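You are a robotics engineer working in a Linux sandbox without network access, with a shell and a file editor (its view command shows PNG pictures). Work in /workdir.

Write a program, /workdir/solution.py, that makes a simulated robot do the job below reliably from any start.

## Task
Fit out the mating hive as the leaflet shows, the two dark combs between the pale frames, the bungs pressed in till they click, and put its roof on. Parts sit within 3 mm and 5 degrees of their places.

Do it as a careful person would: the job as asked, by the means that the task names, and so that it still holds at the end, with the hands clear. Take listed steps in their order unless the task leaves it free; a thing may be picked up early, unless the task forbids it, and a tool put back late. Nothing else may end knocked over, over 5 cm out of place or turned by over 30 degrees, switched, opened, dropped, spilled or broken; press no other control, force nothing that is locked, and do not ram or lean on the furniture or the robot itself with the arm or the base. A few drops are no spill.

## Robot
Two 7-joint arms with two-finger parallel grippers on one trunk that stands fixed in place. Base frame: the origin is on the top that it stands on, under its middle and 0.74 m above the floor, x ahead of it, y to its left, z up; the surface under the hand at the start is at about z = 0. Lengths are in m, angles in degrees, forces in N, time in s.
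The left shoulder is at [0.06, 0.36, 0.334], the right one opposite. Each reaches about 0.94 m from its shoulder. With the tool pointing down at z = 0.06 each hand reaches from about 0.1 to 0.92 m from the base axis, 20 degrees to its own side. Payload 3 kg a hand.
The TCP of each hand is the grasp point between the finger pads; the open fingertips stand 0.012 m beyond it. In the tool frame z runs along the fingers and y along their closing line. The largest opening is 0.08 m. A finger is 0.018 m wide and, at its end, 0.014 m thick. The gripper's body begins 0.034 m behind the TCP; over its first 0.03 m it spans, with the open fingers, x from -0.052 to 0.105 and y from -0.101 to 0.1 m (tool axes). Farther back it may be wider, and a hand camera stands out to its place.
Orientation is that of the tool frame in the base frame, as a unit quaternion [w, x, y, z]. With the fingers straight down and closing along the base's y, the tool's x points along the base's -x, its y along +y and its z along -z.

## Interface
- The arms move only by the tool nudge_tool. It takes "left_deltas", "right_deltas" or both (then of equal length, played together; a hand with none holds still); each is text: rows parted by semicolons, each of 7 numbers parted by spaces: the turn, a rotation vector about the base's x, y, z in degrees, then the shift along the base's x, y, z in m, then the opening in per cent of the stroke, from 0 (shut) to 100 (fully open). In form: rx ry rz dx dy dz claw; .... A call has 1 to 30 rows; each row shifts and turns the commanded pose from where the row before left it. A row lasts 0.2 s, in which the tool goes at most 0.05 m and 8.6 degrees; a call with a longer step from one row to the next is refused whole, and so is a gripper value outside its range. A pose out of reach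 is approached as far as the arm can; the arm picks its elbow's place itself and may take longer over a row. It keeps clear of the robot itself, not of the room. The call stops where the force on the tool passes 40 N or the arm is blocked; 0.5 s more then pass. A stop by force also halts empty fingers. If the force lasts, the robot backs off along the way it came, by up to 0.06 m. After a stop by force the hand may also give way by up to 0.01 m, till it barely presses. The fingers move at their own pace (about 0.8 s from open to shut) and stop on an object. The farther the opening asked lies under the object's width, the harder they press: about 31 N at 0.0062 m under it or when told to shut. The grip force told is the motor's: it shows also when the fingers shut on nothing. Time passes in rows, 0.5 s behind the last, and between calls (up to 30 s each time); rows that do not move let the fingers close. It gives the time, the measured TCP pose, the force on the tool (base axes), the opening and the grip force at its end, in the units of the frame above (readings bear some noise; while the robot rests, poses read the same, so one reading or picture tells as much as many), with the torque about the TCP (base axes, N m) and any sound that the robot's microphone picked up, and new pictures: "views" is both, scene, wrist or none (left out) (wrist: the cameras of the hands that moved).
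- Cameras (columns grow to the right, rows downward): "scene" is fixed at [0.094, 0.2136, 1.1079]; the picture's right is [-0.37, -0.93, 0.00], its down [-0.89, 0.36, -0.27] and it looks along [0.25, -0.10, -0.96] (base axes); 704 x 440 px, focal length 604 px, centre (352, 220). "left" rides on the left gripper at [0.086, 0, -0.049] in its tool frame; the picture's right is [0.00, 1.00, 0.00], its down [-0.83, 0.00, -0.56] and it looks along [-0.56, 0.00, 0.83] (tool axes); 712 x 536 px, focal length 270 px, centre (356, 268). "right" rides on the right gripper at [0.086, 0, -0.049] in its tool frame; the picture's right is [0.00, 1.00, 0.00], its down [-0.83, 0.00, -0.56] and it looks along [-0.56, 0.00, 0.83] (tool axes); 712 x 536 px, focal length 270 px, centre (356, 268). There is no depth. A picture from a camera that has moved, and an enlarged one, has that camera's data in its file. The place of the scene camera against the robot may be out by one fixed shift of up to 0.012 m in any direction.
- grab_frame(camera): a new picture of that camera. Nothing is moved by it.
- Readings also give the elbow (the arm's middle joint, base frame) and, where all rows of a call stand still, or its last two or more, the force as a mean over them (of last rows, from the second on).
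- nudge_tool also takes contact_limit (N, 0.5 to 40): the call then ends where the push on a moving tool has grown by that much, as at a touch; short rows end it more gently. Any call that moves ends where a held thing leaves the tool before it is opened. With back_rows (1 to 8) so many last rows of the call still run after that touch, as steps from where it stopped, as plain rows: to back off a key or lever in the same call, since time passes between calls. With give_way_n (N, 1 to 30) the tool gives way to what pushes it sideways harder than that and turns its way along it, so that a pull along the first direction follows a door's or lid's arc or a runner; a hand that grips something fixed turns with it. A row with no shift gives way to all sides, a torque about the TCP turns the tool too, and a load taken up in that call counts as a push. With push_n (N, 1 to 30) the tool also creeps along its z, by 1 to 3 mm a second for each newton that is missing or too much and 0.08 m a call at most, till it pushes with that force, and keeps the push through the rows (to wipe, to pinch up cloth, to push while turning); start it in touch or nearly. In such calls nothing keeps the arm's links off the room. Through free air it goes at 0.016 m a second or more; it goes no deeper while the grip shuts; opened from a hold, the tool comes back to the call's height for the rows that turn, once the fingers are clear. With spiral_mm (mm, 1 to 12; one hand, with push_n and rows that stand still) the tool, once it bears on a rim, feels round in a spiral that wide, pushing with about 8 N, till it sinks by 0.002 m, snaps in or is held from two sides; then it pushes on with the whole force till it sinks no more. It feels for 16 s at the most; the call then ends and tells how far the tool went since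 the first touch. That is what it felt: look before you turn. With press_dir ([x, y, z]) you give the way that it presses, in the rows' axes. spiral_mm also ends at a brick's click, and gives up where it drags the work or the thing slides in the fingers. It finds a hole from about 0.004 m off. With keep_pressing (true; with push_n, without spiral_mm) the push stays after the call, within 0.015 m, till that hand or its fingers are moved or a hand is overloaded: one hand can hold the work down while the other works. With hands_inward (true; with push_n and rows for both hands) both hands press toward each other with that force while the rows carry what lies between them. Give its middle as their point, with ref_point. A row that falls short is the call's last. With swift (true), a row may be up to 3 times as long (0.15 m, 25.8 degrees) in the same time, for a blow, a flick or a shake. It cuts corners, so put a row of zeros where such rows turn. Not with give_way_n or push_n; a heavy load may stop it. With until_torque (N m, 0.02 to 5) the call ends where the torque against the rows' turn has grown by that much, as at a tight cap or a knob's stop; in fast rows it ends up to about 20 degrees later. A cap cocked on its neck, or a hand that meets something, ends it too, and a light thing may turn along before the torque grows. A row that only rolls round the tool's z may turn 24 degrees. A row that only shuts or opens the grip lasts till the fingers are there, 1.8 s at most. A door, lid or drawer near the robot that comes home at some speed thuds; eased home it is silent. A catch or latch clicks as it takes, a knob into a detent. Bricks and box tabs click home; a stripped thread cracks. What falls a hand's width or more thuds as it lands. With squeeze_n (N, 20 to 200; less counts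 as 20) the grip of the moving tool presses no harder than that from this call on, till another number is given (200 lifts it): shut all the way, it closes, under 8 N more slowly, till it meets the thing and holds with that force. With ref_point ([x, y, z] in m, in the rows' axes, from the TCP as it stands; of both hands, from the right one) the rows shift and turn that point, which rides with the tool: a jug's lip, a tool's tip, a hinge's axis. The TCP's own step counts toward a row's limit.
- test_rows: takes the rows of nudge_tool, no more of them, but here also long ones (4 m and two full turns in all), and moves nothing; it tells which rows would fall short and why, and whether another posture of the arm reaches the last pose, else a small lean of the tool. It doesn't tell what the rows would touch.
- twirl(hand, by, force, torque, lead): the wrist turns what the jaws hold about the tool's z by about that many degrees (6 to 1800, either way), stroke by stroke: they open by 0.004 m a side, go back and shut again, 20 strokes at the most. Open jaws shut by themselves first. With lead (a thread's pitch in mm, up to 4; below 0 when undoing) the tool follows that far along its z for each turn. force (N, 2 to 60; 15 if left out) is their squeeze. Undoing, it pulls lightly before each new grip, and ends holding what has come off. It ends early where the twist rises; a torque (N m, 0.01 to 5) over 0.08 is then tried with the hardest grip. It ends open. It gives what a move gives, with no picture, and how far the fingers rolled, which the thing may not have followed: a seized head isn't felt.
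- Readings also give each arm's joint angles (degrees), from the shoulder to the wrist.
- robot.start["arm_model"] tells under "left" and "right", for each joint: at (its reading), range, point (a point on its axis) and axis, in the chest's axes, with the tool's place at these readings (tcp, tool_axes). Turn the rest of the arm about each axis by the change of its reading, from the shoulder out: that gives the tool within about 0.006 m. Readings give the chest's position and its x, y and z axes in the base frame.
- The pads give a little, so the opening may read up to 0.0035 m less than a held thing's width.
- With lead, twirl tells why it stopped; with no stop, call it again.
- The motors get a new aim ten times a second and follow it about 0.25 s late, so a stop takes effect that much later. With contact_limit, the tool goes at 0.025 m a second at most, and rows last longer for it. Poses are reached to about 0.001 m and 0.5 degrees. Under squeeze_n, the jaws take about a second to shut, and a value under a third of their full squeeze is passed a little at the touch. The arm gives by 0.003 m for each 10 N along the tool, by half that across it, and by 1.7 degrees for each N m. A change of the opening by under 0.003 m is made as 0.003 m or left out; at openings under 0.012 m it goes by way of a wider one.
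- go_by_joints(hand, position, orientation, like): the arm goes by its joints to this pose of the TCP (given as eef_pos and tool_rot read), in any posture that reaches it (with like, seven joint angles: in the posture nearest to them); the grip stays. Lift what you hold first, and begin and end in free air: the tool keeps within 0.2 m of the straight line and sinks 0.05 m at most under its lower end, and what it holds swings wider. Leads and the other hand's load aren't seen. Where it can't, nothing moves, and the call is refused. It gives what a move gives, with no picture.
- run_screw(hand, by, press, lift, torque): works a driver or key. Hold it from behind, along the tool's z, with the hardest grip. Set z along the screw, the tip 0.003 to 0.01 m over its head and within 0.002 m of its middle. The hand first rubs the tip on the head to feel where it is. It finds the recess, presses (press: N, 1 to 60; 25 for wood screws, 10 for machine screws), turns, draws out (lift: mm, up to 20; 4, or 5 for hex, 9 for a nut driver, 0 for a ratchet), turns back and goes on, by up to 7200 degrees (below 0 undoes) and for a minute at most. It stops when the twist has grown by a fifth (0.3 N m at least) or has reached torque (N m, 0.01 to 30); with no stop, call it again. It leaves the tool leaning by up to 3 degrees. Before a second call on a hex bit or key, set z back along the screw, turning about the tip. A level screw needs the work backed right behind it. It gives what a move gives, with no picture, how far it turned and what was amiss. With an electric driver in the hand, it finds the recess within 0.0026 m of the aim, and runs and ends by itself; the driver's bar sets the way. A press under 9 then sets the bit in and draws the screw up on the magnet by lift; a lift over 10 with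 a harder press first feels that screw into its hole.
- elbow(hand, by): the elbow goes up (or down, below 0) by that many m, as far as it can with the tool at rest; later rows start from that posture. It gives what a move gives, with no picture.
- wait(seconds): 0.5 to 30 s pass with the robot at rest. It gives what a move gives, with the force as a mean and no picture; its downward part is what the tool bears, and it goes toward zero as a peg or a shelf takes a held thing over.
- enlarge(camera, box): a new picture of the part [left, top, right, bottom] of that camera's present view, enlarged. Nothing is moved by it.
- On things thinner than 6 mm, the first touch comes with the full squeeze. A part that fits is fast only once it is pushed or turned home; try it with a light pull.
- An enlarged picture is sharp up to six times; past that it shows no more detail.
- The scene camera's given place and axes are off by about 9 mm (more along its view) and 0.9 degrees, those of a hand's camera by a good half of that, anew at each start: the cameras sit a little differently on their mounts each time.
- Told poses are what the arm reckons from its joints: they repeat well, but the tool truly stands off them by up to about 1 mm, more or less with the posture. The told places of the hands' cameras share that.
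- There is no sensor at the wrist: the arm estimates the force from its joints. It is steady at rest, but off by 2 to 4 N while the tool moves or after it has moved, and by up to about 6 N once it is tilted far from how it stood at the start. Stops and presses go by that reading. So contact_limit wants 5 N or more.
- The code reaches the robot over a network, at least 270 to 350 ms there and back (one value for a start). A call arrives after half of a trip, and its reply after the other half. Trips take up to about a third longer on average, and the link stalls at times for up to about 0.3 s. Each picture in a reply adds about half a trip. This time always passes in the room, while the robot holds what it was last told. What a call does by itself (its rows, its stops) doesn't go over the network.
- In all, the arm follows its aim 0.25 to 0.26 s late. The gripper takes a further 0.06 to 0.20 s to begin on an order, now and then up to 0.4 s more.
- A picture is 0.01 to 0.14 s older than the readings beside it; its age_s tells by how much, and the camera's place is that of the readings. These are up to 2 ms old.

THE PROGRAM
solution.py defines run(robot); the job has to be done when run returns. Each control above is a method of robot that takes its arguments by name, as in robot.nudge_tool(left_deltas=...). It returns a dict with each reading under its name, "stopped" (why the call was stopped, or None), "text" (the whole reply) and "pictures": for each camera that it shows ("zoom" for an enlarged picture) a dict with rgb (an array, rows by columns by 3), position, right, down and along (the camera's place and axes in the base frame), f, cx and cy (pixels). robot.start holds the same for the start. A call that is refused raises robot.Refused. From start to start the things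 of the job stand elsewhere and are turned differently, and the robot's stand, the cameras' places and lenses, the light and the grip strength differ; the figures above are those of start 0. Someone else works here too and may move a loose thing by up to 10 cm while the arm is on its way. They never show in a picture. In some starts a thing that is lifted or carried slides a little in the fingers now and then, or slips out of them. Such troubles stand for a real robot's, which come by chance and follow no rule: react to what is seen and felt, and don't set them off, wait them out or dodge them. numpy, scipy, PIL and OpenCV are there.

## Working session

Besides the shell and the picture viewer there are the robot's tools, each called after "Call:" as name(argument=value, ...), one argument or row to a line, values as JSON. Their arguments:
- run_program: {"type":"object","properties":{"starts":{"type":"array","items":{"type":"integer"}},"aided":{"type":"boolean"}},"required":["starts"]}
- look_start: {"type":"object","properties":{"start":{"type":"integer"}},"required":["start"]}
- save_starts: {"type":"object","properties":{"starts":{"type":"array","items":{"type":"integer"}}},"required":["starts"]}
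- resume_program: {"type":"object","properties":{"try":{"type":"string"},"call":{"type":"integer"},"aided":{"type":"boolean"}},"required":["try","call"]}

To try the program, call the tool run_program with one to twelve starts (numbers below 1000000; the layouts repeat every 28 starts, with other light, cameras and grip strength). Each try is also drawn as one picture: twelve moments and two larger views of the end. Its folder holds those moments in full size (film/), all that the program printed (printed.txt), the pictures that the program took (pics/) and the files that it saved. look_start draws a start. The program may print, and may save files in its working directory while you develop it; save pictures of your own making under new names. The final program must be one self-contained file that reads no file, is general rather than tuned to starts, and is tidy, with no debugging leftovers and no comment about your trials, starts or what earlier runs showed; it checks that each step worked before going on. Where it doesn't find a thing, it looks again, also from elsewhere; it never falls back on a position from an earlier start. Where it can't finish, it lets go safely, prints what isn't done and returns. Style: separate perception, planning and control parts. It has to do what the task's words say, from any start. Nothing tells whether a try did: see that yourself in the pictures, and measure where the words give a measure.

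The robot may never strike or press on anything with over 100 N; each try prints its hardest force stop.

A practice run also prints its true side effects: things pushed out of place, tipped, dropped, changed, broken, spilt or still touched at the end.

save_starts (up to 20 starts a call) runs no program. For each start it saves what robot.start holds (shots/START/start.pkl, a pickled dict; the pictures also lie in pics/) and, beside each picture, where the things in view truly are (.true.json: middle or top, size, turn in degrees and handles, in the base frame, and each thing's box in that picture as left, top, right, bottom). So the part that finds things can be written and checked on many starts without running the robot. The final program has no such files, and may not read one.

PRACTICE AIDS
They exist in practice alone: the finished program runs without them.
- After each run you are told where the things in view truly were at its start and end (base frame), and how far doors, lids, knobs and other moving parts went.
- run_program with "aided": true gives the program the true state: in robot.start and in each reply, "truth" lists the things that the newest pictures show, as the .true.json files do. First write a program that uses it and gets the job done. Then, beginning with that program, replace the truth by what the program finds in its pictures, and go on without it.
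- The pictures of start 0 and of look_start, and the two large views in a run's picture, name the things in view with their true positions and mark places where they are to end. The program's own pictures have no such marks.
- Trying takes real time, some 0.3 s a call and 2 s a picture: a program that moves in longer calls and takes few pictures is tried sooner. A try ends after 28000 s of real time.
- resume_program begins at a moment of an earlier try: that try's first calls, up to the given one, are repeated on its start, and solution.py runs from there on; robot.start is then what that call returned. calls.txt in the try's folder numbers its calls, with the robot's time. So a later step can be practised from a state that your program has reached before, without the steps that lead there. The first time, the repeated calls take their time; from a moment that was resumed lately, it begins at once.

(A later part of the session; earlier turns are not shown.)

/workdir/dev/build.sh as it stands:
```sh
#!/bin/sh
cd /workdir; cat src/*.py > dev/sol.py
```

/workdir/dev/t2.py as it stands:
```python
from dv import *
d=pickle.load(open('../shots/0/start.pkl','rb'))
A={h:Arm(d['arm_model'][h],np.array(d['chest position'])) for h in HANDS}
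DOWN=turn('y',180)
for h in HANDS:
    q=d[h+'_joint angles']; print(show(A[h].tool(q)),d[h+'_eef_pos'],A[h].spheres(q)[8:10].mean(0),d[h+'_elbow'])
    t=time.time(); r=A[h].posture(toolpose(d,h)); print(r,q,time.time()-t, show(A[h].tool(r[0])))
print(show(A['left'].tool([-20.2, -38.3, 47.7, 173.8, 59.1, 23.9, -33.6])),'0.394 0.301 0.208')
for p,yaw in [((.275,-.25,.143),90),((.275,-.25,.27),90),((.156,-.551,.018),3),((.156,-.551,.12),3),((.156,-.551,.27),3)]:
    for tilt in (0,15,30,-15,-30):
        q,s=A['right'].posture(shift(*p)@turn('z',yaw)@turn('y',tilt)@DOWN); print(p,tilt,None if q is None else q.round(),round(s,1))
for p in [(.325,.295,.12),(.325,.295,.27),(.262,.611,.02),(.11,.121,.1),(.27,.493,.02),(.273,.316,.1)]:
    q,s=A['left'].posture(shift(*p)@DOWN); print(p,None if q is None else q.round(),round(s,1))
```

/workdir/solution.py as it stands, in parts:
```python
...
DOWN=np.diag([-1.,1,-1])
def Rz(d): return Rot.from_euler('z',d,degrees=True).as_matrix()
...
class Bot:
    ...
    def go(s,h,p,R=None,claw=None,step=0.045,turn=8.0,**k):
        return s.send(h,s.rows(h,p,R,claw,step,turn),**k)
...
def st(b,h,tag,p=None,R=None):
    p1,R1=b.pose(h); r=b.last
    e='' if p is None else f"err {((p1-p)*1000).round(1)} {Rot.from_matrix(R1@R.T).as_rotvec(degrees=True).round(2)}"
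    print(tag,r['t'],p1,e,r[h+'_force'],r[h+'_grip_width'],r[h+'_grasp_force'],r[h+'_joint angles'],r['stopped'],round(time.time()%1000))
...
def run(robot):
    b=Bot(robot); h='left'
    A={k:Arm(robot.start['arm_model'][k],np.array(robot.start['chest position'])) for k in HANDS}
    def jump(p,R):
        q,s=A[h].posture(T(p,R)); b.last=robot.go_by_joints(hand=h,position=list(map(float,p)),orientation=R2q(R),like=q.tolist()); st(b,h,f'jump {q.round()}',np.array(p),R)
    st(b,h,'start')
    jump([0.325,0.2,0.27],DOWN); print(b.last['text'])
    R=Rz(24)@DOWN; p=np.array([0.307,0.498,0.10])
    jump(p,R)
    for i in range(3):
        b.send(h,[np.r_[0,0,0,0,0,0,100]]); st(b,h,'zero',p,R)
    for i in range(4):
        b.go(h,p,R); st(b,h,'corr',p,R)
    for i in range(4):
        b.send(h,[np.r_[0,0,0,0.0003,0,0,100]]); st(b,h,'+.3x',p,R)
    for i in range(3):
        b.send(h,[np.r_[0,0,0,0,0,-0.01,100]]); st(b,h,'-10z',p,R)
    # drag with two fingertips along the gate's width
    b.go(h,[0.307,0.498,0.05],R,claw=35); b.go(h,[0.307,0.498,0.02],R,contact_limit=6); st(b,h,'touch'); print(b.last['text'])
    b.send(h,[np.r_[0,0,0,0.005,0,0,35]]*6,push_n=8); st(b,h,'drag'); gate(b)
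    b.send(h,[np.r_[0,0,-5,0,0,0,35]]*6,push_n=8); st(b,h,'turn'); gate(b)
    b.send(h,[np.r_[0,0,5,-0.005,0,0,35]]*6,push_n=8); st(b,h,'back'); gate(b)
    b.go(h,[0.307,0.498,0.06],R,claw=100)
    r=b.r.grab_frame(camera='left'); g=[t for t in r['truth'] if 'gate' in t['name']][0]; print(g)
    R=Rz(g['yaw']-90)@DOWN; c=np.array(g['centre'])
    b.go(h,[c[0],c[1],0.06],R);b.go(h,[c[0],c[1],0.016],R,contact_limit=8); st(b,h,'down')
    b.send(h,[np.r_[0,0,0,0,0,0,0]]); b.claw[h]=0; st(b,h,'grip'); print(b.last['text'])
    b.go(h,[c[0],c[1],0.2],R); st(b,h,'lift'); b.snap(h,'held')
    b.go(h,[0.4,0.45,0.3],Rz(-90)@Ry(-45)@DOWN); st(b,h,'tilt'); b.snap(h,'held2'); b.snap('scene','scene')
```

```bash
cd /workdir; cd runs/007*; grep -v "^left_\|^right\|^chest" printed.txt | cut -c1-300
```

```text
start 0.0 [0.552  0.3988 0.347 ]  [0.0, 0.0, 0.0] 0.0801 0.0 [-4.7, -9.9, 0.2, 127.5, 0.0, 62.3, -4.6] None 471
Traceback (most recent call last):
  File "solution.py", line 751, in run
    jump([0.325,0.2,0.27],DOWN); print(b.last['text'])
    ~~~~^^^^^^^^^^^^^^^^^^^^^^^
  File "solution.py", line 749, in jump
    q,s=A[h].posture(T(p,R)); b.last=robot.go_by_joints(hand=h,position=list(map(float,p)),orientation=R2q(R),like=q.tolist()); st(b,h,f'jump {q.round()}',np.array(p),R)
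        ~~~~~~~~~~~~^^^^^^^^
  File "solution.py", line 663, in posture
    joints = self.postures(tool)
  File "solution.py", line 633, in postures
    back = np.einsum("nji,nj->ni", hand, self.shoulder - tool[:3, 3]) + self.WRIST
           ~~~~~~~~~^^^^^^^^^^^^^^^^^^^^^^^^^^^^^^^^^^^^^^^^^^^^^^^^^
ValueError: einstein sum subscripts string contains too many subscripts for operand 1
```

```bash
cd /workdir; sed -i 's/back = np.einsum("nji,nj->ni", hand, self.shoulder - tool\[:3, 3\]) + self.WRIST/back = (self.shoulder - tool[:3, 3]) @ hand + self.WRIST/' src/e_arm.py solution.py; dev/build.sh; cd dev; python3 t2.py
```

```text
[472.6 507.8 360.6] [ 179.97   -0.02 -179.99] [0.4724, 0.508, 0.3603] [0.0294 0.3515 0.6591] [0.0289, 0.3522, 0.659]
(array([-17.1589, -20.2176,  -2.383 , 135.8475,  -0.9133,  64.3569, -19.    ]), np.float64(0.0016420493309792805)) [-18.4, -20.2, -1.2, 135.8, -0.5, 64.4, -19.3] 0.0009622573852539062 [472.4 508.  360.3] [180.   0. 180.]
[547.2 -43.1 309.2] [179.98   0.01 179.97] [0.5469, -0.0423, 0.3085] [ 0.1618 -0.2969  0.6379] [0.1621, -0.2969, 0.6379]
(array([ 34.4401,   6.9633,  -1.3543, 113.3021,   0.1901,  59.7366,  33.    ]), np.float64(0.0006417084840641893)) [28.8, 6.9, 4.4, 113.3, -0.6, 59.8, 33.5] 0.0005736351013183594 [546.9 -42.3 308.5] [-180.   -0. -180.]
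[394.  300.6 207.9] [179.81  20.71 173.85] 0.394 0.301 0.208
(0.275, -0.25, 0.143) 0 [ -63.  -16.   79.  156. -149.  -31.   79.] 13.5
(0.275, -0.25, 0.143) 15 [ 90. -62. -72. 172. -71.  79.  -7.] 9.6
(0.275, -0.25, 0.143) 30 [100. -40. -67. 167. -58.  76.  -5.] 2.7
(0.275, -0.25, 0.143) -15 [   8.   -3.   -5.  160. -145.  -26.   61.] 7.9
(0.275, -0.25, 0.143) -30 [ -85.   15.   73.  162. -143.  -25.   43.] 7.2
(0.275, -0.25, 0.27) 0 [ 69. -75. -43. 171. -42.  81. -27.] 7.0
(0.275, -0.25, 0.27) 15 [ 74. -61. -37. 167. -40.  86. -23.] 2.1
(0.275, -0.25, 0.27) 30 [ 53. -41.  -9. 164. -26.  81. -33.] 0.6
(0.275, -0.25, 0.27) -15 [ -27.  -82.   42.  173.   56.   92. -113.] 13.5
(0.275, -0.25, 0.27) -30 [ -54.  -96.   48.  174.   71.  122. -131.] 24.9
(0.156, -0.551, 0.018) 0 [ -87.   18.    4.  163. -126.    1.   39.] 1.8
(0.156, -0.551, 0.018) 15 [ -44.   26.    8.  156.  126.  -16. -165.] 2.8
(0.156, -0.551, 0.018) 30 [-102.   17.   41.  167.  -71.   40.    7.] 1.8
(0.156, -0.551, 0.018) -15 [-138.   30.   35.  163. -138.    4.   29.] 3.0
(0.156, -0.551, 0.018) -30 [  15.  -46. -146.  165. -120.    5.  -17.] 4.9
(0.156, -0.551, 0.12) 0 [  26.   15. -101.  162. -145.  -26.   69.] 8.5
(0.156, -0.551, 0.12) 15 [  24.   29.  -85.  156. -150.  -32.   89.] 15.6
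(0.156, -0.551, 0.12) 30 [ 17. -60. -80. 171. -73.  92.   3.] 6.9
(0.156, -0.551, 0.12) -15 [ -64.   -1.  -29.  165. -139.  -22.   45.] 5.9
(0.156, -0.551, 0.12) -30 [  13.  -17. -122.  165. -142.  -22.   31.] 7.1
(0.156, -0.551, 0.27) 0 [-18. -88. -45. 174. -45.  92. -25.] 18.2
(0.156, -0.551, 0.27) 15 [ -9. -74. -40. 170. -44.  96. -19.] 4.8
(0.156, -0.551, 0.27) 30 [ -9. -56. -33. 166. -39.  96. -19.] 1.7
(0.156, -0.551, 0.27) -15 None inf
(0.156, -0.551, 0.27) -30 None inf
(0.325, 0.295, 0.12) [ 72. -61. -85. 172. -80.  62.  63.] 8.5
(0.325, 0.295, 0.27) [-30. -66.  45. 167.  42.  75. -21.] 2.7
(0.262, 0.611, 0.02) [ -23.   19.  -13.  160.   66.    5. -101.] 0.6
(0.11, 0.121, 0.1) [ 17.  15.  73. 156. 141. -24. -55.] 6.4
(0.27, 0.493, 0.02) [ -13.   17.    0.  163.  105.   -0. -117.] 1.3
(0.273, 0.316, 0.1) [ -61.   14.   85.  161.  141.  -22. -119.] 5.9
```

Call:
run_program(
  starts=[2],
  aided=true,
)

```text
start 2: the program crashed; ended at 2 s after 2 calls; force stops 0; side effects: none; picture: runs/008_start2/film.png
truly, at the start (base frame, m): foundation frame middle [0.51, 0.376, 0.058], turned -96.0 degrees; comb frame middle [0.501, 0.297, 0.058], turned -96.0 degrees; comb frame middle [0.497, 0.257, 0.058], turned -96.0 degrees; foundation frame middle [0.506, 0.337, 0.058], turned -96.0 degrees; queen excluder middle [0.492, 0.217, 0.064], turned -96.0 degrees; entrance gate middle [0.307, 0.498, 0.004], turned 114.0 degrees; syrup feeder middle [0.503, 0.057, 0.053], turned 24.0 degrees; crown board middle [0.264, -0.298, 0.013], turned -172.0 degrees; hive roof middle [0.518, -0.289, 0.032], turned -86.0 degrees; cork bung middle [0.282, 0.248, 0.012], turned -65.0 degrees; cork bung middle [0.363, 0.339, 0.012], turned -121.0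 degrees; leaflet middle [0.734, 0.0, 0.133], turned -90.0 degrees; frame rack middle [0.499, 0.277, 0.014], turned -96.0 degrees; mating hive middle [0.308, 0.0, 0.069], turned -90.0 degrees
truly, at the end (base frame, m): foundation frame middle [0.51, 0.376, 0.058], turned -96.0 degrees; comb frame middle [0.501, 0.297, 0.058], turned -96.0 degrees; comb frame middle [0.497, 0.257, 0.058], turned -96.0 degrees; foundation frame middle [0.506, 0.337, 0.058], turned -96.0 degrees; queen excluder middle [0.492, 0.217, 0.064], turned -96.0 degrees; entrance gate middle [0.307, 0.498, 0.004], turned 114.0 degrees; syrup feeder middle [0.503, 0.057, 0.053], turned 24.0 degrees; crown board middle [0.264, -0.298, 0.013], turned -172.0 degrees; hive roof middle [0.518, -0.289, 0.032], turned -86.0 degrees; cork bung middle [0.282, 0.248, 0.012], turned -65.0 degrees; cork bung middle [0.363, 0.339, 0.012], turned -121.0 degrees; mating hive middle [0.308, 0.0, 0.069], turned -90.0 degrees; frame rack middle [0.499, 0.277, 0.014], turned -96.0 degrees; leaflet middle [0.734, 0.0, 0.133], turned -90.0 degrees
start 0.0 [0.552  0.3988 0.347 ]  [0.0, 0.0, 0.0] 0.0801 0.0 [-4.7, -9.9, 0.2, 127.5, 0.0, 62.3, -4.6] None 534
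jump [ 31. -40.   0. 165.   0.  55.  31.] 2.0 [0.3245 0.2002 0.27  ] err [-0.5  0.2  0. ] [ 0.11 -0.11  0.  ] [0.5, -0.6, 0.4] 0.0801 0.1 [30.3, -40.3, 1.0, 165.1, 0.7, 55.1, 30.6] None 537
t: 2.0
left_eef_pos: [0.3245, 0.2002, 0.27]
left_tool_rot: [0.001, 0.0, 1.0, 0.001]
left_force: [0.5, -0.6, 0.4]
left_torque: [0.24, 0.04, -0.06]
left_grip_width: 0.0801
left_grasp_force: 0.1
left_joint angles: [30.3, -40.3, 1.0, 165.1, 0.7, 55.1, 30.6]
left_elbow: [-0.063, 0.4302, 0.6281]
right_eef_pos: [0.521, -0.0399, 0.3746]
right_tool_rot: [0.0, -0.001, 1.0, 0.0]
right_force: [0.0, 0.1, 0.0]
right_torque: [0.0, -0.04, 0.0]
right_grip_width: 0.0801
right_grasp_force: 0.0
right_joint angles: [30.2, 0.7, 4.6, 111.3, 0.0, 68.0, 34.8]
right_elbow: [0.1311, -0.3109, 0.6491]
chest position: [0.0001, 0.0003, 0.334]
chest axes: [[1.0, 0.0001, 0.0], [-0.0001, 1.0, 0.0], [0.0, 0.0, 1.0]]
Traceback (most recent call last):
  File "solution.py", line 753, in run
    jump(p,R)
    ~~~~^^^^^
  File "solution.py", line 749, in jump
    q,s=A[h].posture(T(p,R)); b.last=robot.go_by_joints(hand=h,position=list(map(float,p)),orientation=R2q(R),like=q.tolist()); st(b,h,f'jump {q.round()}',np.array(p),R)
                                     ~~~~~~~~~~~~~~~~~~^^^^^^^^^^^^^^^^^^^^^^^^^^^^^^^^^^^^^^^^^^^^^^^^^^^^^^^^^^^^^^^^^^^^^^^
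Refused: it found no way there; nothing moved
```

```bash
cd /workdir; cd runs/008*; grep -v "^left_\|^right\|^chest" printed.txt | cut -c1-300
```

```text
start 0.0 [0.552  0.3988 0.347 ]  [0.0, 0.0, 0.0] 0.0801 0.0 [-4.7, -9.9, 0.2, 127.5, 0.0, 62.3, -4.6] None 534
jump [ 31. -40.   0. 165.   0.  55.  31.] 2.0 [0.3245 0.2002 0.27  ] err [-0.5  0.2  0. ] [ 0.11 -0.11  0.  ] [0.5, -0.6, 0.4] 0.0801 0.1 [30.3, -40.3, 1.0, 165.1, 0.7, 55.1, 30.6] None 537
t: 2.0
Traceback (most recent call last):
  File "solution.py", line 753, in run
    jump(p,R)
    ~~~~^^^^^
  File "solution.py", line 749, in jump
    q,s=A[h].posture(T(p,R)); b.last=robot.go_by_joints(hand=h,position=list(map(float,p)),orientation=R2q(R),like=q.tolist()); st(b,h,f'jump {q.round()}',np.array(p),R)
                                     ~~~~~~~~~~~~~~~~~~^^^^^^^^^^^^^^^^^^^^^^^^^^^^^^^^^^^^^^^^^^^^^^^^^^^^^^^^^^^^^^^^^^^^^^^
Refused: it found no way there; nothing moved
```

```bash
cd /workdir; python3 - <<'E'
s=open('solution.py').read()
s=s.replace("""    R=Rz(24)@DOWN; p=np.array([0.307,0.498,0.10])
    jump(p,R)
""","""    R=Rz(24)@DOWN; p=np.array([0.307,0.498,0.10])
    jump([0.36,0.498,0.27],R)
    b.go(h,p,R); st(b,h,'down',p,R)
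""").replace("; print(b.last['text'])\n    R=Rz(24)","\n    R=Rz(24)")
open('solution.py','w').write(s)
E
```

```text
(no output)
```

Call:
run_program(
  starts=[2],
  aided=true,
)

```text
start 2: the program ran to its end; ended at 42 s after 35 calls; force stops 0; side effects: mh gate is still touched; picture: runs/009_start2/film.png
truly, at the start (base frame, m): foundation frame middle [0.51, 0.376, 0.058], turned -96.0 degrees; comb frame middle [0.501, 0.297, 0.058], turned -96.0 degrees; comb frame middle [0.497, 0.257, 0.058], turned -96.0 degrees; foundation frame middle [0.506, 0.337, 0.058], turned -96.0 degrees; queen excluder middle [0.492, 0.217, 0.064], turned -96.0 degrees; entrance gate middle [0.307, 0.498, 0.004], turned 114.0 degrees; syrup feeder middle [0.503, 0.057, 0.053], turned 24.0 degrees; crown board middle [0.264, -0.298, 0.013], turned -172.0 degrees; hive roof middle [0.518, -0.289, 0.032], turned -86.0 degrees; cork bung middle [0.282, 0.248, 0.012], turned -65.0 degrees; cork bung middle [0.363, 0.339, 0.012], turned -121.0 degrees; leaflet middle [0.734, 0.0, 0.133], turned -90.0 degrees; frame rack middle [0.499, 0.277, 0.014], turned -96.0 degrees; mating hive middle [0.308, 0.0, 0.069], turned -90.0 degrees
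truly, at the end (base frame, m): foundation frame middle [0.51, 0.376, 0.058], turned -96.0 degrees; comb frame middle [0.501, 0.297, 0.058], turned -96.0 degrees; comb frame middle [0.497, 0.257, 0.058], turned -96.0 degrees; foundation frame middle [0.506, 0.337, 0.058], turned -96.0 degrees; queen excluder middle [0.492, 0.217, 0.064], turned -96.0 degrees; entrance gate middle [0.307, 0.498, 0.036], turned 114.0 degrees; syrup feeder middle [0.503, 0.057, 0.053], turned 24.0 degrees; crown board middle [0.264, -0.298, 0.013], turned -172.0 degrees; hive roof middle [0.518, -0.289, 0.032], turned -86.0 degrees; cork bung middle [0.363, 0.339, 0.012], turned -121.0 degrees; frame rack middle [0.499, 0.277, 0.014], turned -96.0 degrees; leaflet middle [0.734, 0.0, 0.133], turned -90.0 degrees; mating hive middle [0.308, 0.0, 0.069], turned -90.0 degrees
ched as far as the arm can: row 1 (row 1: joint 4 at its end (1 is at the shoulder); short by 0.027 m and 0.0 degrees)
right_eef_pos: [0.5211, -0.04, 0.3746]
right_tool_rot: [0.0, -0.001, 1.0, 0.0]
right_force: [0.0, 0.4, 0.4]
right_torque: [0.11, -0.17, 0.03]
right_grip_width: 0.0801
right_grasp_force: 0.1
right_joint angles: [30.2, 0.7, 4.6, 111.3, 0.0, 68.0, 34.8]
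right_elbow: [0.1311, -0.3109, 0.6491]
left joints allow a turn about the tool's z of: [0.0, -100.0]
chest position: [0.0001, 0.0003, 0.334]
chest axes: [[1.0, 0.0, 0.0], [0.0, 1.0, 0.0], [0.0, 0.0, 1.0]]
drag 25.7 [0.3387 0.4978 0.0678]  [-0.7, -0.8, 0.4] 0.028 0.1 [91.7, -5.4, -126.9, 169.2, -31.4, 9.0, 19.6] None 654
[([0.307, 0.498, 0.004], 114.0, 76)]
turn 28.1 [0.3384 0.4976 0.058 ]  [-0.7, 0.6, 1.3] 0.028 0.0 [92.6, -10.5, -132.7, 166.5, -50.8, 10.1, 3.7] None 660
[([0.307, 0.498, 0.004], 114.0, 76)]
back 30.6 [0.3081 0.4982 0.0478]  [0.1, -1.9, -2.5] 0.028 0.0 [102.1, -10.1, -148.3, 168.5, -63.4, 6.0, 40.7] None 665
[([0.307, 0.498, 0.004], 114.0, 76)]
{'name': 'entrance gate', 'centre': [0.307, 0.498, 0.004], 'size': [0.06, 0.024, 0.1], 'yaw': 114.0, 'tilt': 76, 'foot_top_z': [-0.02, 0.028]}
down 36.1 [0.3067 0.4983 0.0164]  [-0.2, -0.4, 0.9] 0.0794 0.0 [108.6, -20.3, -157.9, 161.0, -90.1, 7.5, 63.5] None 677
grip 38.0 [0.3066 0.4982 0.0165]  [-0.3, -0.4, 0.9] 0.0592 39.5 [108.6, -20.2, -157.9, 161.1, -90.0, 7.5, 63.5] None 682
t: 38.0
left_eef_pos: [0.3066, 0.4982, 0.0165]
left_tool_rot: [0.001, -0.208, 0.978, 0.001]
left_force: [-0.3, -0.4, 0.9]
left_mean force: [-0.31, -0.33, 1.08]
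left_torque: [0.03, -0.21, 0.0]
left_grip_width: 0.0592
left_grasp_force: 39.5
left_joint angles: [108.6, -20.2, -157.9, 161.1, -90.0, 7.5, 63.5]
left_elbow: [0.1469, 0.522, 0.6042]
right_eef_pos: [0.5211, -0.04, 0.3746]
right_tool_rot: [0.0, -0.001, 1.0, 0.0]
right_force: [0.1, 1.0, 0.6]
right_mean force: [0.14, 0.96, 0.72]
right_torque: [0.06, -0.11, 0.01]
right_grip_width: 0.0801
right_grasp_force: 0.1
right_joint angles: [30.2, 0.7, 4.6, 111.3, 0.0, 68.0, 34.8]
right_elbow: [0.1311, -0.3109, 0.6491]
left joints allow a turn about the tool's z of: [270.0, -50.0]
chest position: [0.0001, 0.0003, 0.334]
chest axes: [[1.0, 0.0, 0.0], [0.0, 1.0, 0.0], [0.0, 0.0, 1.0]]
lift 39.1 [0.3064 0.4978 0.0483]  [0.5, -1.3, -2.3] 0.0592 39.8 [100.9, -9.9, -147.2, 168.9, -62.0, 6.0, 39.1] None 685
tilt 40.8 [0.3067 0.4978 0.0482]  [0.4, -1.3, -2.2] 0.0592 39.7 [101.0, -10.0, -147.3, 168.8, -62.2, 6.1, 39.3] None 691
```

```bash
cd /workdir; cd runs/009*; grep -v "^left_\|^right\|^chest" printed.txt | cut -c1-300
```

```text
start 0.0 [0.552  0.3988 0.347 ]  [0.0, 0.0, 0.0] 0.0801 0.0 [-4.7, -9.9, 0.2, 127.5, 0.0, 62.3, -4.6] None 603
jump [ 31. -40.   0. 165.   0.  55.  31.] 1.9 [0.3245 0.2001 0.2698] err [-0.5  0.1 -0.2] [ 0.11 -0.11  0.  ] [0.0, -0.8, 0.1] 0.0801 0.1 [30.4, -40.3, 0.9, 165.1, 0.6, 55.1, 30.7] None 607
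jump [-25. -35.   1. 162.   0.  53.  -1.] 4.5 [0.36   0.498  0.2699] err [ 0.   0.  -0.1] [-0.14  0.09 -0.35] [0.0, -1.4, -1.3] 0.0801 0.0 [-25.7, -35.2, 1.0, 161.7, 0.8, 53.7, -1.6] None 612
down 7.1 [0.3075 0.4975 0.1003] err [ 0.5 -0.5  0.3] [ 0.14 -0.09  0.13] [-0.6, -0.7, 0.8] 0.0801 0.0 [18.3, -16.8, -62.8, 173.7, -47.8, 20.3, 26.6] None 617
zero 8.1 [0.3075 0.4976 0.0999] err [ 0.5 -0.4 -0.1] [ 0.14 -0.09  0.13] [-0.3, -0.8, 0.6] 0.0801 0.1 [18.4, -16.6, -62.8, 173.7, -47.6, 20.2, 26.5] None 619
zero 9.1 [0.3074 0.4976 0.0999] err [ 0.4 -0.4 -0.1] [ 0.14 -0.09  0.13] [-0.4, -0.9, 0.6] 0.0801 0.0 [18.4, -16.6, -62.8, 173.7, -47.6, 20.2, 26.5] None 621
zero 10.1 [0.3075 0.4976 0.0999] err [ 0.5 -0.4 -0.1] [ 0.14 -0.09  0.13] [-0.3, -0.9, 0.6] 0.0801 0.0 [18.4, -16.6, -62.8, 173.7, -47.6, 20.2, 26.5] None 623
corr 11.1 [0.3075 0.4976 0.0999] err [ 0.5 -0.4 -0.1] [ 0.14 -0.09  0.13] [-0.3, -0.9, 0.6] 0.0801 0.1 [18.4, -16.6, -62.8, 173.7, -47.6, 20.2, 26.5] None 625
corr 12.1 [0.3069 0.4988 0.0998] err [-0.1  0.8 -0.2] [ 0.14 -0.09  0.24] [-0.6, -1.7, 0.9] 0.0801 0.0 [18.2, -16.6, -62.9, 173.7, -47.7, 20.2, 26.4] None 627
corr 13.1 [0.3058 0.4982 0.1007] err [-1.2  0.2  0.7] [-0.36  0.04 -0.1 ] [-0.1, -1.9, 0.9] 0.0801 0.1 [18.2, -17.4, -63.1, 173.7, -47.3, 21.1, 25.4] None 629
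corr 14.1 [0.3072 0.4977 0.0995] err [ 0.2 -0.3 -0.5] [ 0.15  0.38 -0.21] [-1.0, -1.4, -0.2] 0.0801 0.0 [18.7, -16.5, -62.8, 173.5, -47.2, 20.6, 26.0] None 631
+.3x 15.1 [0.308  0.4982 0.0995] err [ 1.   0.2 -0.5] [ 0.15  0.38 -0.21] [-0.9, -1.8, 0.5] 0.0801 0.0 [19.0, -16.3, -63.0, 173.4, -46.9, 20.5, 25.8] None 633
+.3x 16.1 [0.308  0.4981 0.0995] err [ 1.   0.1 -0.5] [ 0.04  0.36 -0.21] [-0.9, -1.7, 0.5] 0.0801 0.1 [18.9, -16.4, -63.0, 173.4, -46.9, 20.5, 25.8] None 635
+.3x 17.1 [0.3085 0.4975 0.0994] err [ 1.5 -0.5 -0.6] [ 0.15  0.38 -0.21] [-1.3, -1.1, -0.4] 0.0801 0.2 [19.1, -16.3, -62.9, 173.4, -46.8, 20.5, 26.0] None 637
+.3x 18.1 [0.3085 0.4975 0.0994] err [ 1.5 -0.5 -0.6] [ 0.04  0.36 -0.21] [-1.3, -1.2, -0.4] 0.0801 0.0 [19.1, -16.3, -62.9, 173.4, -46.8, 20.5, 26.0] None 639
-10z 19.1 [0.3088 0.4977 0.0898] err [  1.8  -0.3 -10.2] [ 0.04  0.36 -0.1 ] [-0.1, -1.3, -0.2] 0.0801 0.0 [22.7, -12.0, -65.5, 173.4, -43.9, 16.2, 24.4] None 641
-10z 20.1 [0.3088 0.4975 0.0799] err [  1.8  -0.5 -20.1] [ 0.04  0.36 -0.1 ] [0.4, -1.8, -0.3] 0.0801 0.1 [28.3, -7.4, -69.2, 173.6, -38.3, 11.7, 20.8] None 643
-10z 21.2 [0.3088 0.4977 0.0747] err [  1.8  -0.3 -25.3] [ 0.06  0.25 -0.23] [0.2, -2.4, -0.7] 0.0801 0.1 [37.2, -5.6, -77.6, 173.6, -36.9, 9.7, 20.0] None 645
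touch 23.7 [0.3087 0.4976 0.0746]  [0.2, -2.3, -0.7] 0.028 0.0 [37.2, -5.6, -77.6, 173.6, -36.9, 9.7, 19.9] None 650
t: 23.7
left hand out of reach, approached as far as the arm can: row 1 (row 1: joint 4 at its end (1 is at the shoulder); short by 0.027 m and 0.0 degrees)
left joints allow a turn about the tool's z of: [0.0, -100.0]
drag 25.7 [0.3387 0.4978 0.0678]  [-0.7, -0.8, 0.4] 0.028 0.1 [91.7, -5.4, -126.9, 169.2, -31.4, 9.0, 19.6] None 654
[([0.307, 0.498, 0.004], 114.0, 76)]
turn 28.1 [0.3384 0.4976 0.058 ]  [-0.7, 0.6, 1.3] 0.028 0.0 [92.6, -10.5, -132.7, 166.5, -50.8, 10.1, 3.7] None 660
[([0.307, 0.498, 0.004], 114.0, 76)]
back 30.6 [0.3081 0.4982 0.0478]  [0.1, -1.9, -2.5] 0.028 0.0 [102.1, -10.1, -148.3, 168.5, -63.4, 6.0, 40.7] None 665
[([0.307, 0.498, 0.004], 114.0, 76)]
{'name': 'entrance gate', 'centre': [0.307, 0.498, 0.004], 'size': [0.06, 0.024, 0.1], 'yaw': 114.0, 'tilt': 76, 'foot_top_z': [-0.02, 0.028]}
down 36.1 [0.3067 0.4983 0.0164]  [-0.2, -0.4, 0.9] 0.0794 0.0 [108.6, -20.3, -157.9, 161.0, -90.1, 7.5, 63.5] None 677
grip 38.0 [0.3066 0.4982 0.0165]  [-0.3, -0.4, 0.9] 0.0592 39.5 [108.6, -20.2, -157.9, 161.1, -90.0, 7.5, 63.5] None 682
t: 38.0
left joints allow a turn about the tool's z of: [270.0, -50.0]
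lift 39.1 [0.3064 0.4978 0.0483]  [0.5, -1.3, -2.3] 0.0592 39.8 [100.9, -9.9, -147.2, 168.9, -62.0, 6.0, 39.1] None 685
tilt 40.8 [0.3067 0.4978 0.0482]  [0.4, -1.3, -2.2] 0.0592 39.7 [101.0, -10.0, -147.3, 168.8, -62.2, 6.1, 39.3] None 691
```

```bash
cd /workdir && ls && ls src dev && wc -l src/* && cat src/a_geometry.py
```

```text
dev
pics
runs
shots
solution.py
src
start0
dev:
a.jpg
a.png
b.jpg
build.sh
c2left.npy
cal1.py
dv.py
lib0.py
m0.jpg
m1.jpg
m2.jpg
m2.py
m3.py
meas.py
mont.py
room.py
sol.py
t1.py
t2.py
tab.py

src:
a_geometry.py
b_things.py
c_vision.py
e_arm.py
  153 src/a_geometry.py
  180 src/b_things.py
  240 src/c_vision.py
   98 src/e_arm.py
  671 total
"""Fit out the mating hive in the leaflet's order.

The file has five parts: geometry, the things of the job, perception, planning and control.
Poses are 4 x 4 matrices in the base frame; lengths are in m and angles in degrees.
"""
import itertools
from dataclasses import dataclass, field

import cv2
import numpy as np
from scipy.optimize import least_squares
from scipy.spatial.transform import Rotation

MM = 0.001
HANDS = ("left", "right")


class Trouble(Exception):
    """A step did not work as planned."""


# =====================================================================================
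# Geometry
# =====================================================================================

def shift(x=0.0, y=0.0, z=0.0):
    pose = np.eye(4)
    pose[:3, 3] = x, y, z
    return pose


def turn(axis, degrees):
    pose = np.eye(4)
    pose[:3, :3] = Rotation.from_euler(axis, degrees, degrees=True).as_matrix()
    return pose


def from_twist(twist):
    """The pose of a shift (m) and a rotation vector (rad)."""
    pose = shift(*twist[:3])
    pose[:3, :3] = Rotation.from_rotvec(twist[3:]).as_matrix()
    return pose


def inverse(pose):
    result = np.eye(4)
    result[:3, :3] = pose[:3, :3].T
    result[:3, 3] = -pose[:3, :3].T @ pose[:3, 3]
    return result


def apply(pose, points):
    return np.asarray(points, float) @ pose[:3, :3].T + pose[:3, 3]


def unit(vectors):
    return vectors / np.maximum(np.linalg.norm(vectors, axis=-1, keepdims=True), 1e-12)


def rotation_between(start, end):
    """The rotation vector (degrees, base axes) that turns one pose into another."""
    return Rotation.from_matrix(end[:3, :3] @ start[:3, :3].T).as_rotvec(degrees=True)


def gap(start, end):
    """Distance and angle between two poses."""
    return np.linalg.norm(end[:3, 3] - start[:3, 3]), np.linalg.norm(rotation_between(start, end))


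def blend(start, end, share):
    pose = from_twist(np.r_[0, 0, 0, np.radians(rotation_between(start, end)) * share]) @ start
    pose[:3, 3] = start[:3, 3] + share * (end[:3, 3] - start[:3, 3])
    return pose


def line(start, end, step=0.02, angle=10.0):
    """Poses along the straight way, the start left out."""
    distance, degrees = gap(start, end)
    count = max(1, int(np.ceil(max(distance / step, degrees / angle))))
    return [blend(start, end, i / count) for i in range(1, count + 1)]


def heading(vector):
    return np.degrees(np.arctan2(vector[1], vector[0]))


def wrap(degrees):
    return (degrees + 180.0) % 360.0 - 180.0


class Boxes:
    """A set of oriented boxes."""

    def __init__(self, centres, axes, halves):
        self.centres, self.axes, self.halves = centres, axes, halves

    @classmethod
    def of(cls, spans):
        """From rows of x0, x1, y0, y1, z0, z1 in mm."""
        spans = np.sort(np.array(spans, float).reshape(-1, 3, 2), axis=2) * MM
        return cls(spans.mean(2), np.tile(np.eye(3), (len(spans), 1, 1)), np.ptp(spans, axis=2) / 2)

    @classmethod
    def join(cls, sets):
        sets = [cls.of([])] + list(sets)
        return cls(*(np.concatenate([getattr(s, name) for s in sets]) for name in ("centres", "axes", "halves")))

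    def at(self, pose):
        return Boxes(apply(pose, self.centres), pose[:3, :3] @ self.axes, self.halves)

    def along(self, poses):
        return Boxes.join(self.at(pose) for pose in poses)

    def corners(self):
        signs = np.array(list(itertools.product((-1, 1), repeat=3)))
        offsets = np.einsum("bij,bsj->bsi", self.axes, self.halves[:, None] * signs)
        return (self.centres[:, None] + offsets).reshape(-1, 3)

    def local(self, points):
        return np.einsum("pbi,bij->pbj", points[:, None] - self.centres, self.axes)

    def distance(self, points):
        """Signed distance from each point to the nearest box."""
        excess = np.abs(self.local(points)) - self.halves
        distances = np.linalg.norm(np.maximum(excess, 0), axis=2) + np.minimum(excess.max(2), 0)
        return distances.min(1, initial=np.inf)

    def hide(self, eye, points):
        """Which points lie behind a box as seen from the eye."""
        origin = self.local(eye[None])
        ray = self.local(points) - origin
        ray[np.abs(ray) < 1e-9] = 1e-9
        one, two = (-self.halves - origin) / ray, (self.halves - origin) / ray
        enter, leave = np.minimum(one, two).max(2), np.maximum(one, two).min(2)
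        return ((enter < leave) & (enter > 0) & (enter < 1)).any(1)

    def clearance(self, other, enough=0.03):
        """The gap to another set by separating axes; negative where they overlap."""
        offsets = other.centres[None] - self.centres[:, None]
        reach = [np.einsum("bij,bj->bi", np.abs(s.axes), s.halves) for s in (self, other)]
        mine, theirs = np.nonzero((np.abs(offsets) - reach[0][:, None] - reach[1][None]).max(2) < enough)
        if not len(mine):
            return enough
        a, b = self.axes[mine].transpose(0, 2, 1), other.axes[theirs].transpose(0, 2, 1)
        crossed = np.cross(a[:, :, None], b[:, None]).reshape(-1, 9, 3)
        crossed = np.where(np.linalg.norm(crossed, axis=2, keepdims=True) < 1e-6, a[:, :1], crossed)
        axes = unit(np.concatenate([a, b, crossed], axis=1))
        apart = np.abs(axes @ offsets[mine, theirs][..., None])
        apart -= np.abs(axes @ self.axes[mine]) @ self.halves[mine][..., None]
        apart -= np.abs(axes @ other.axes[theirs]) @ other.halves[theirs][..., None]
        return min(enough, apart.max(axis=(1, 2)).min())
```

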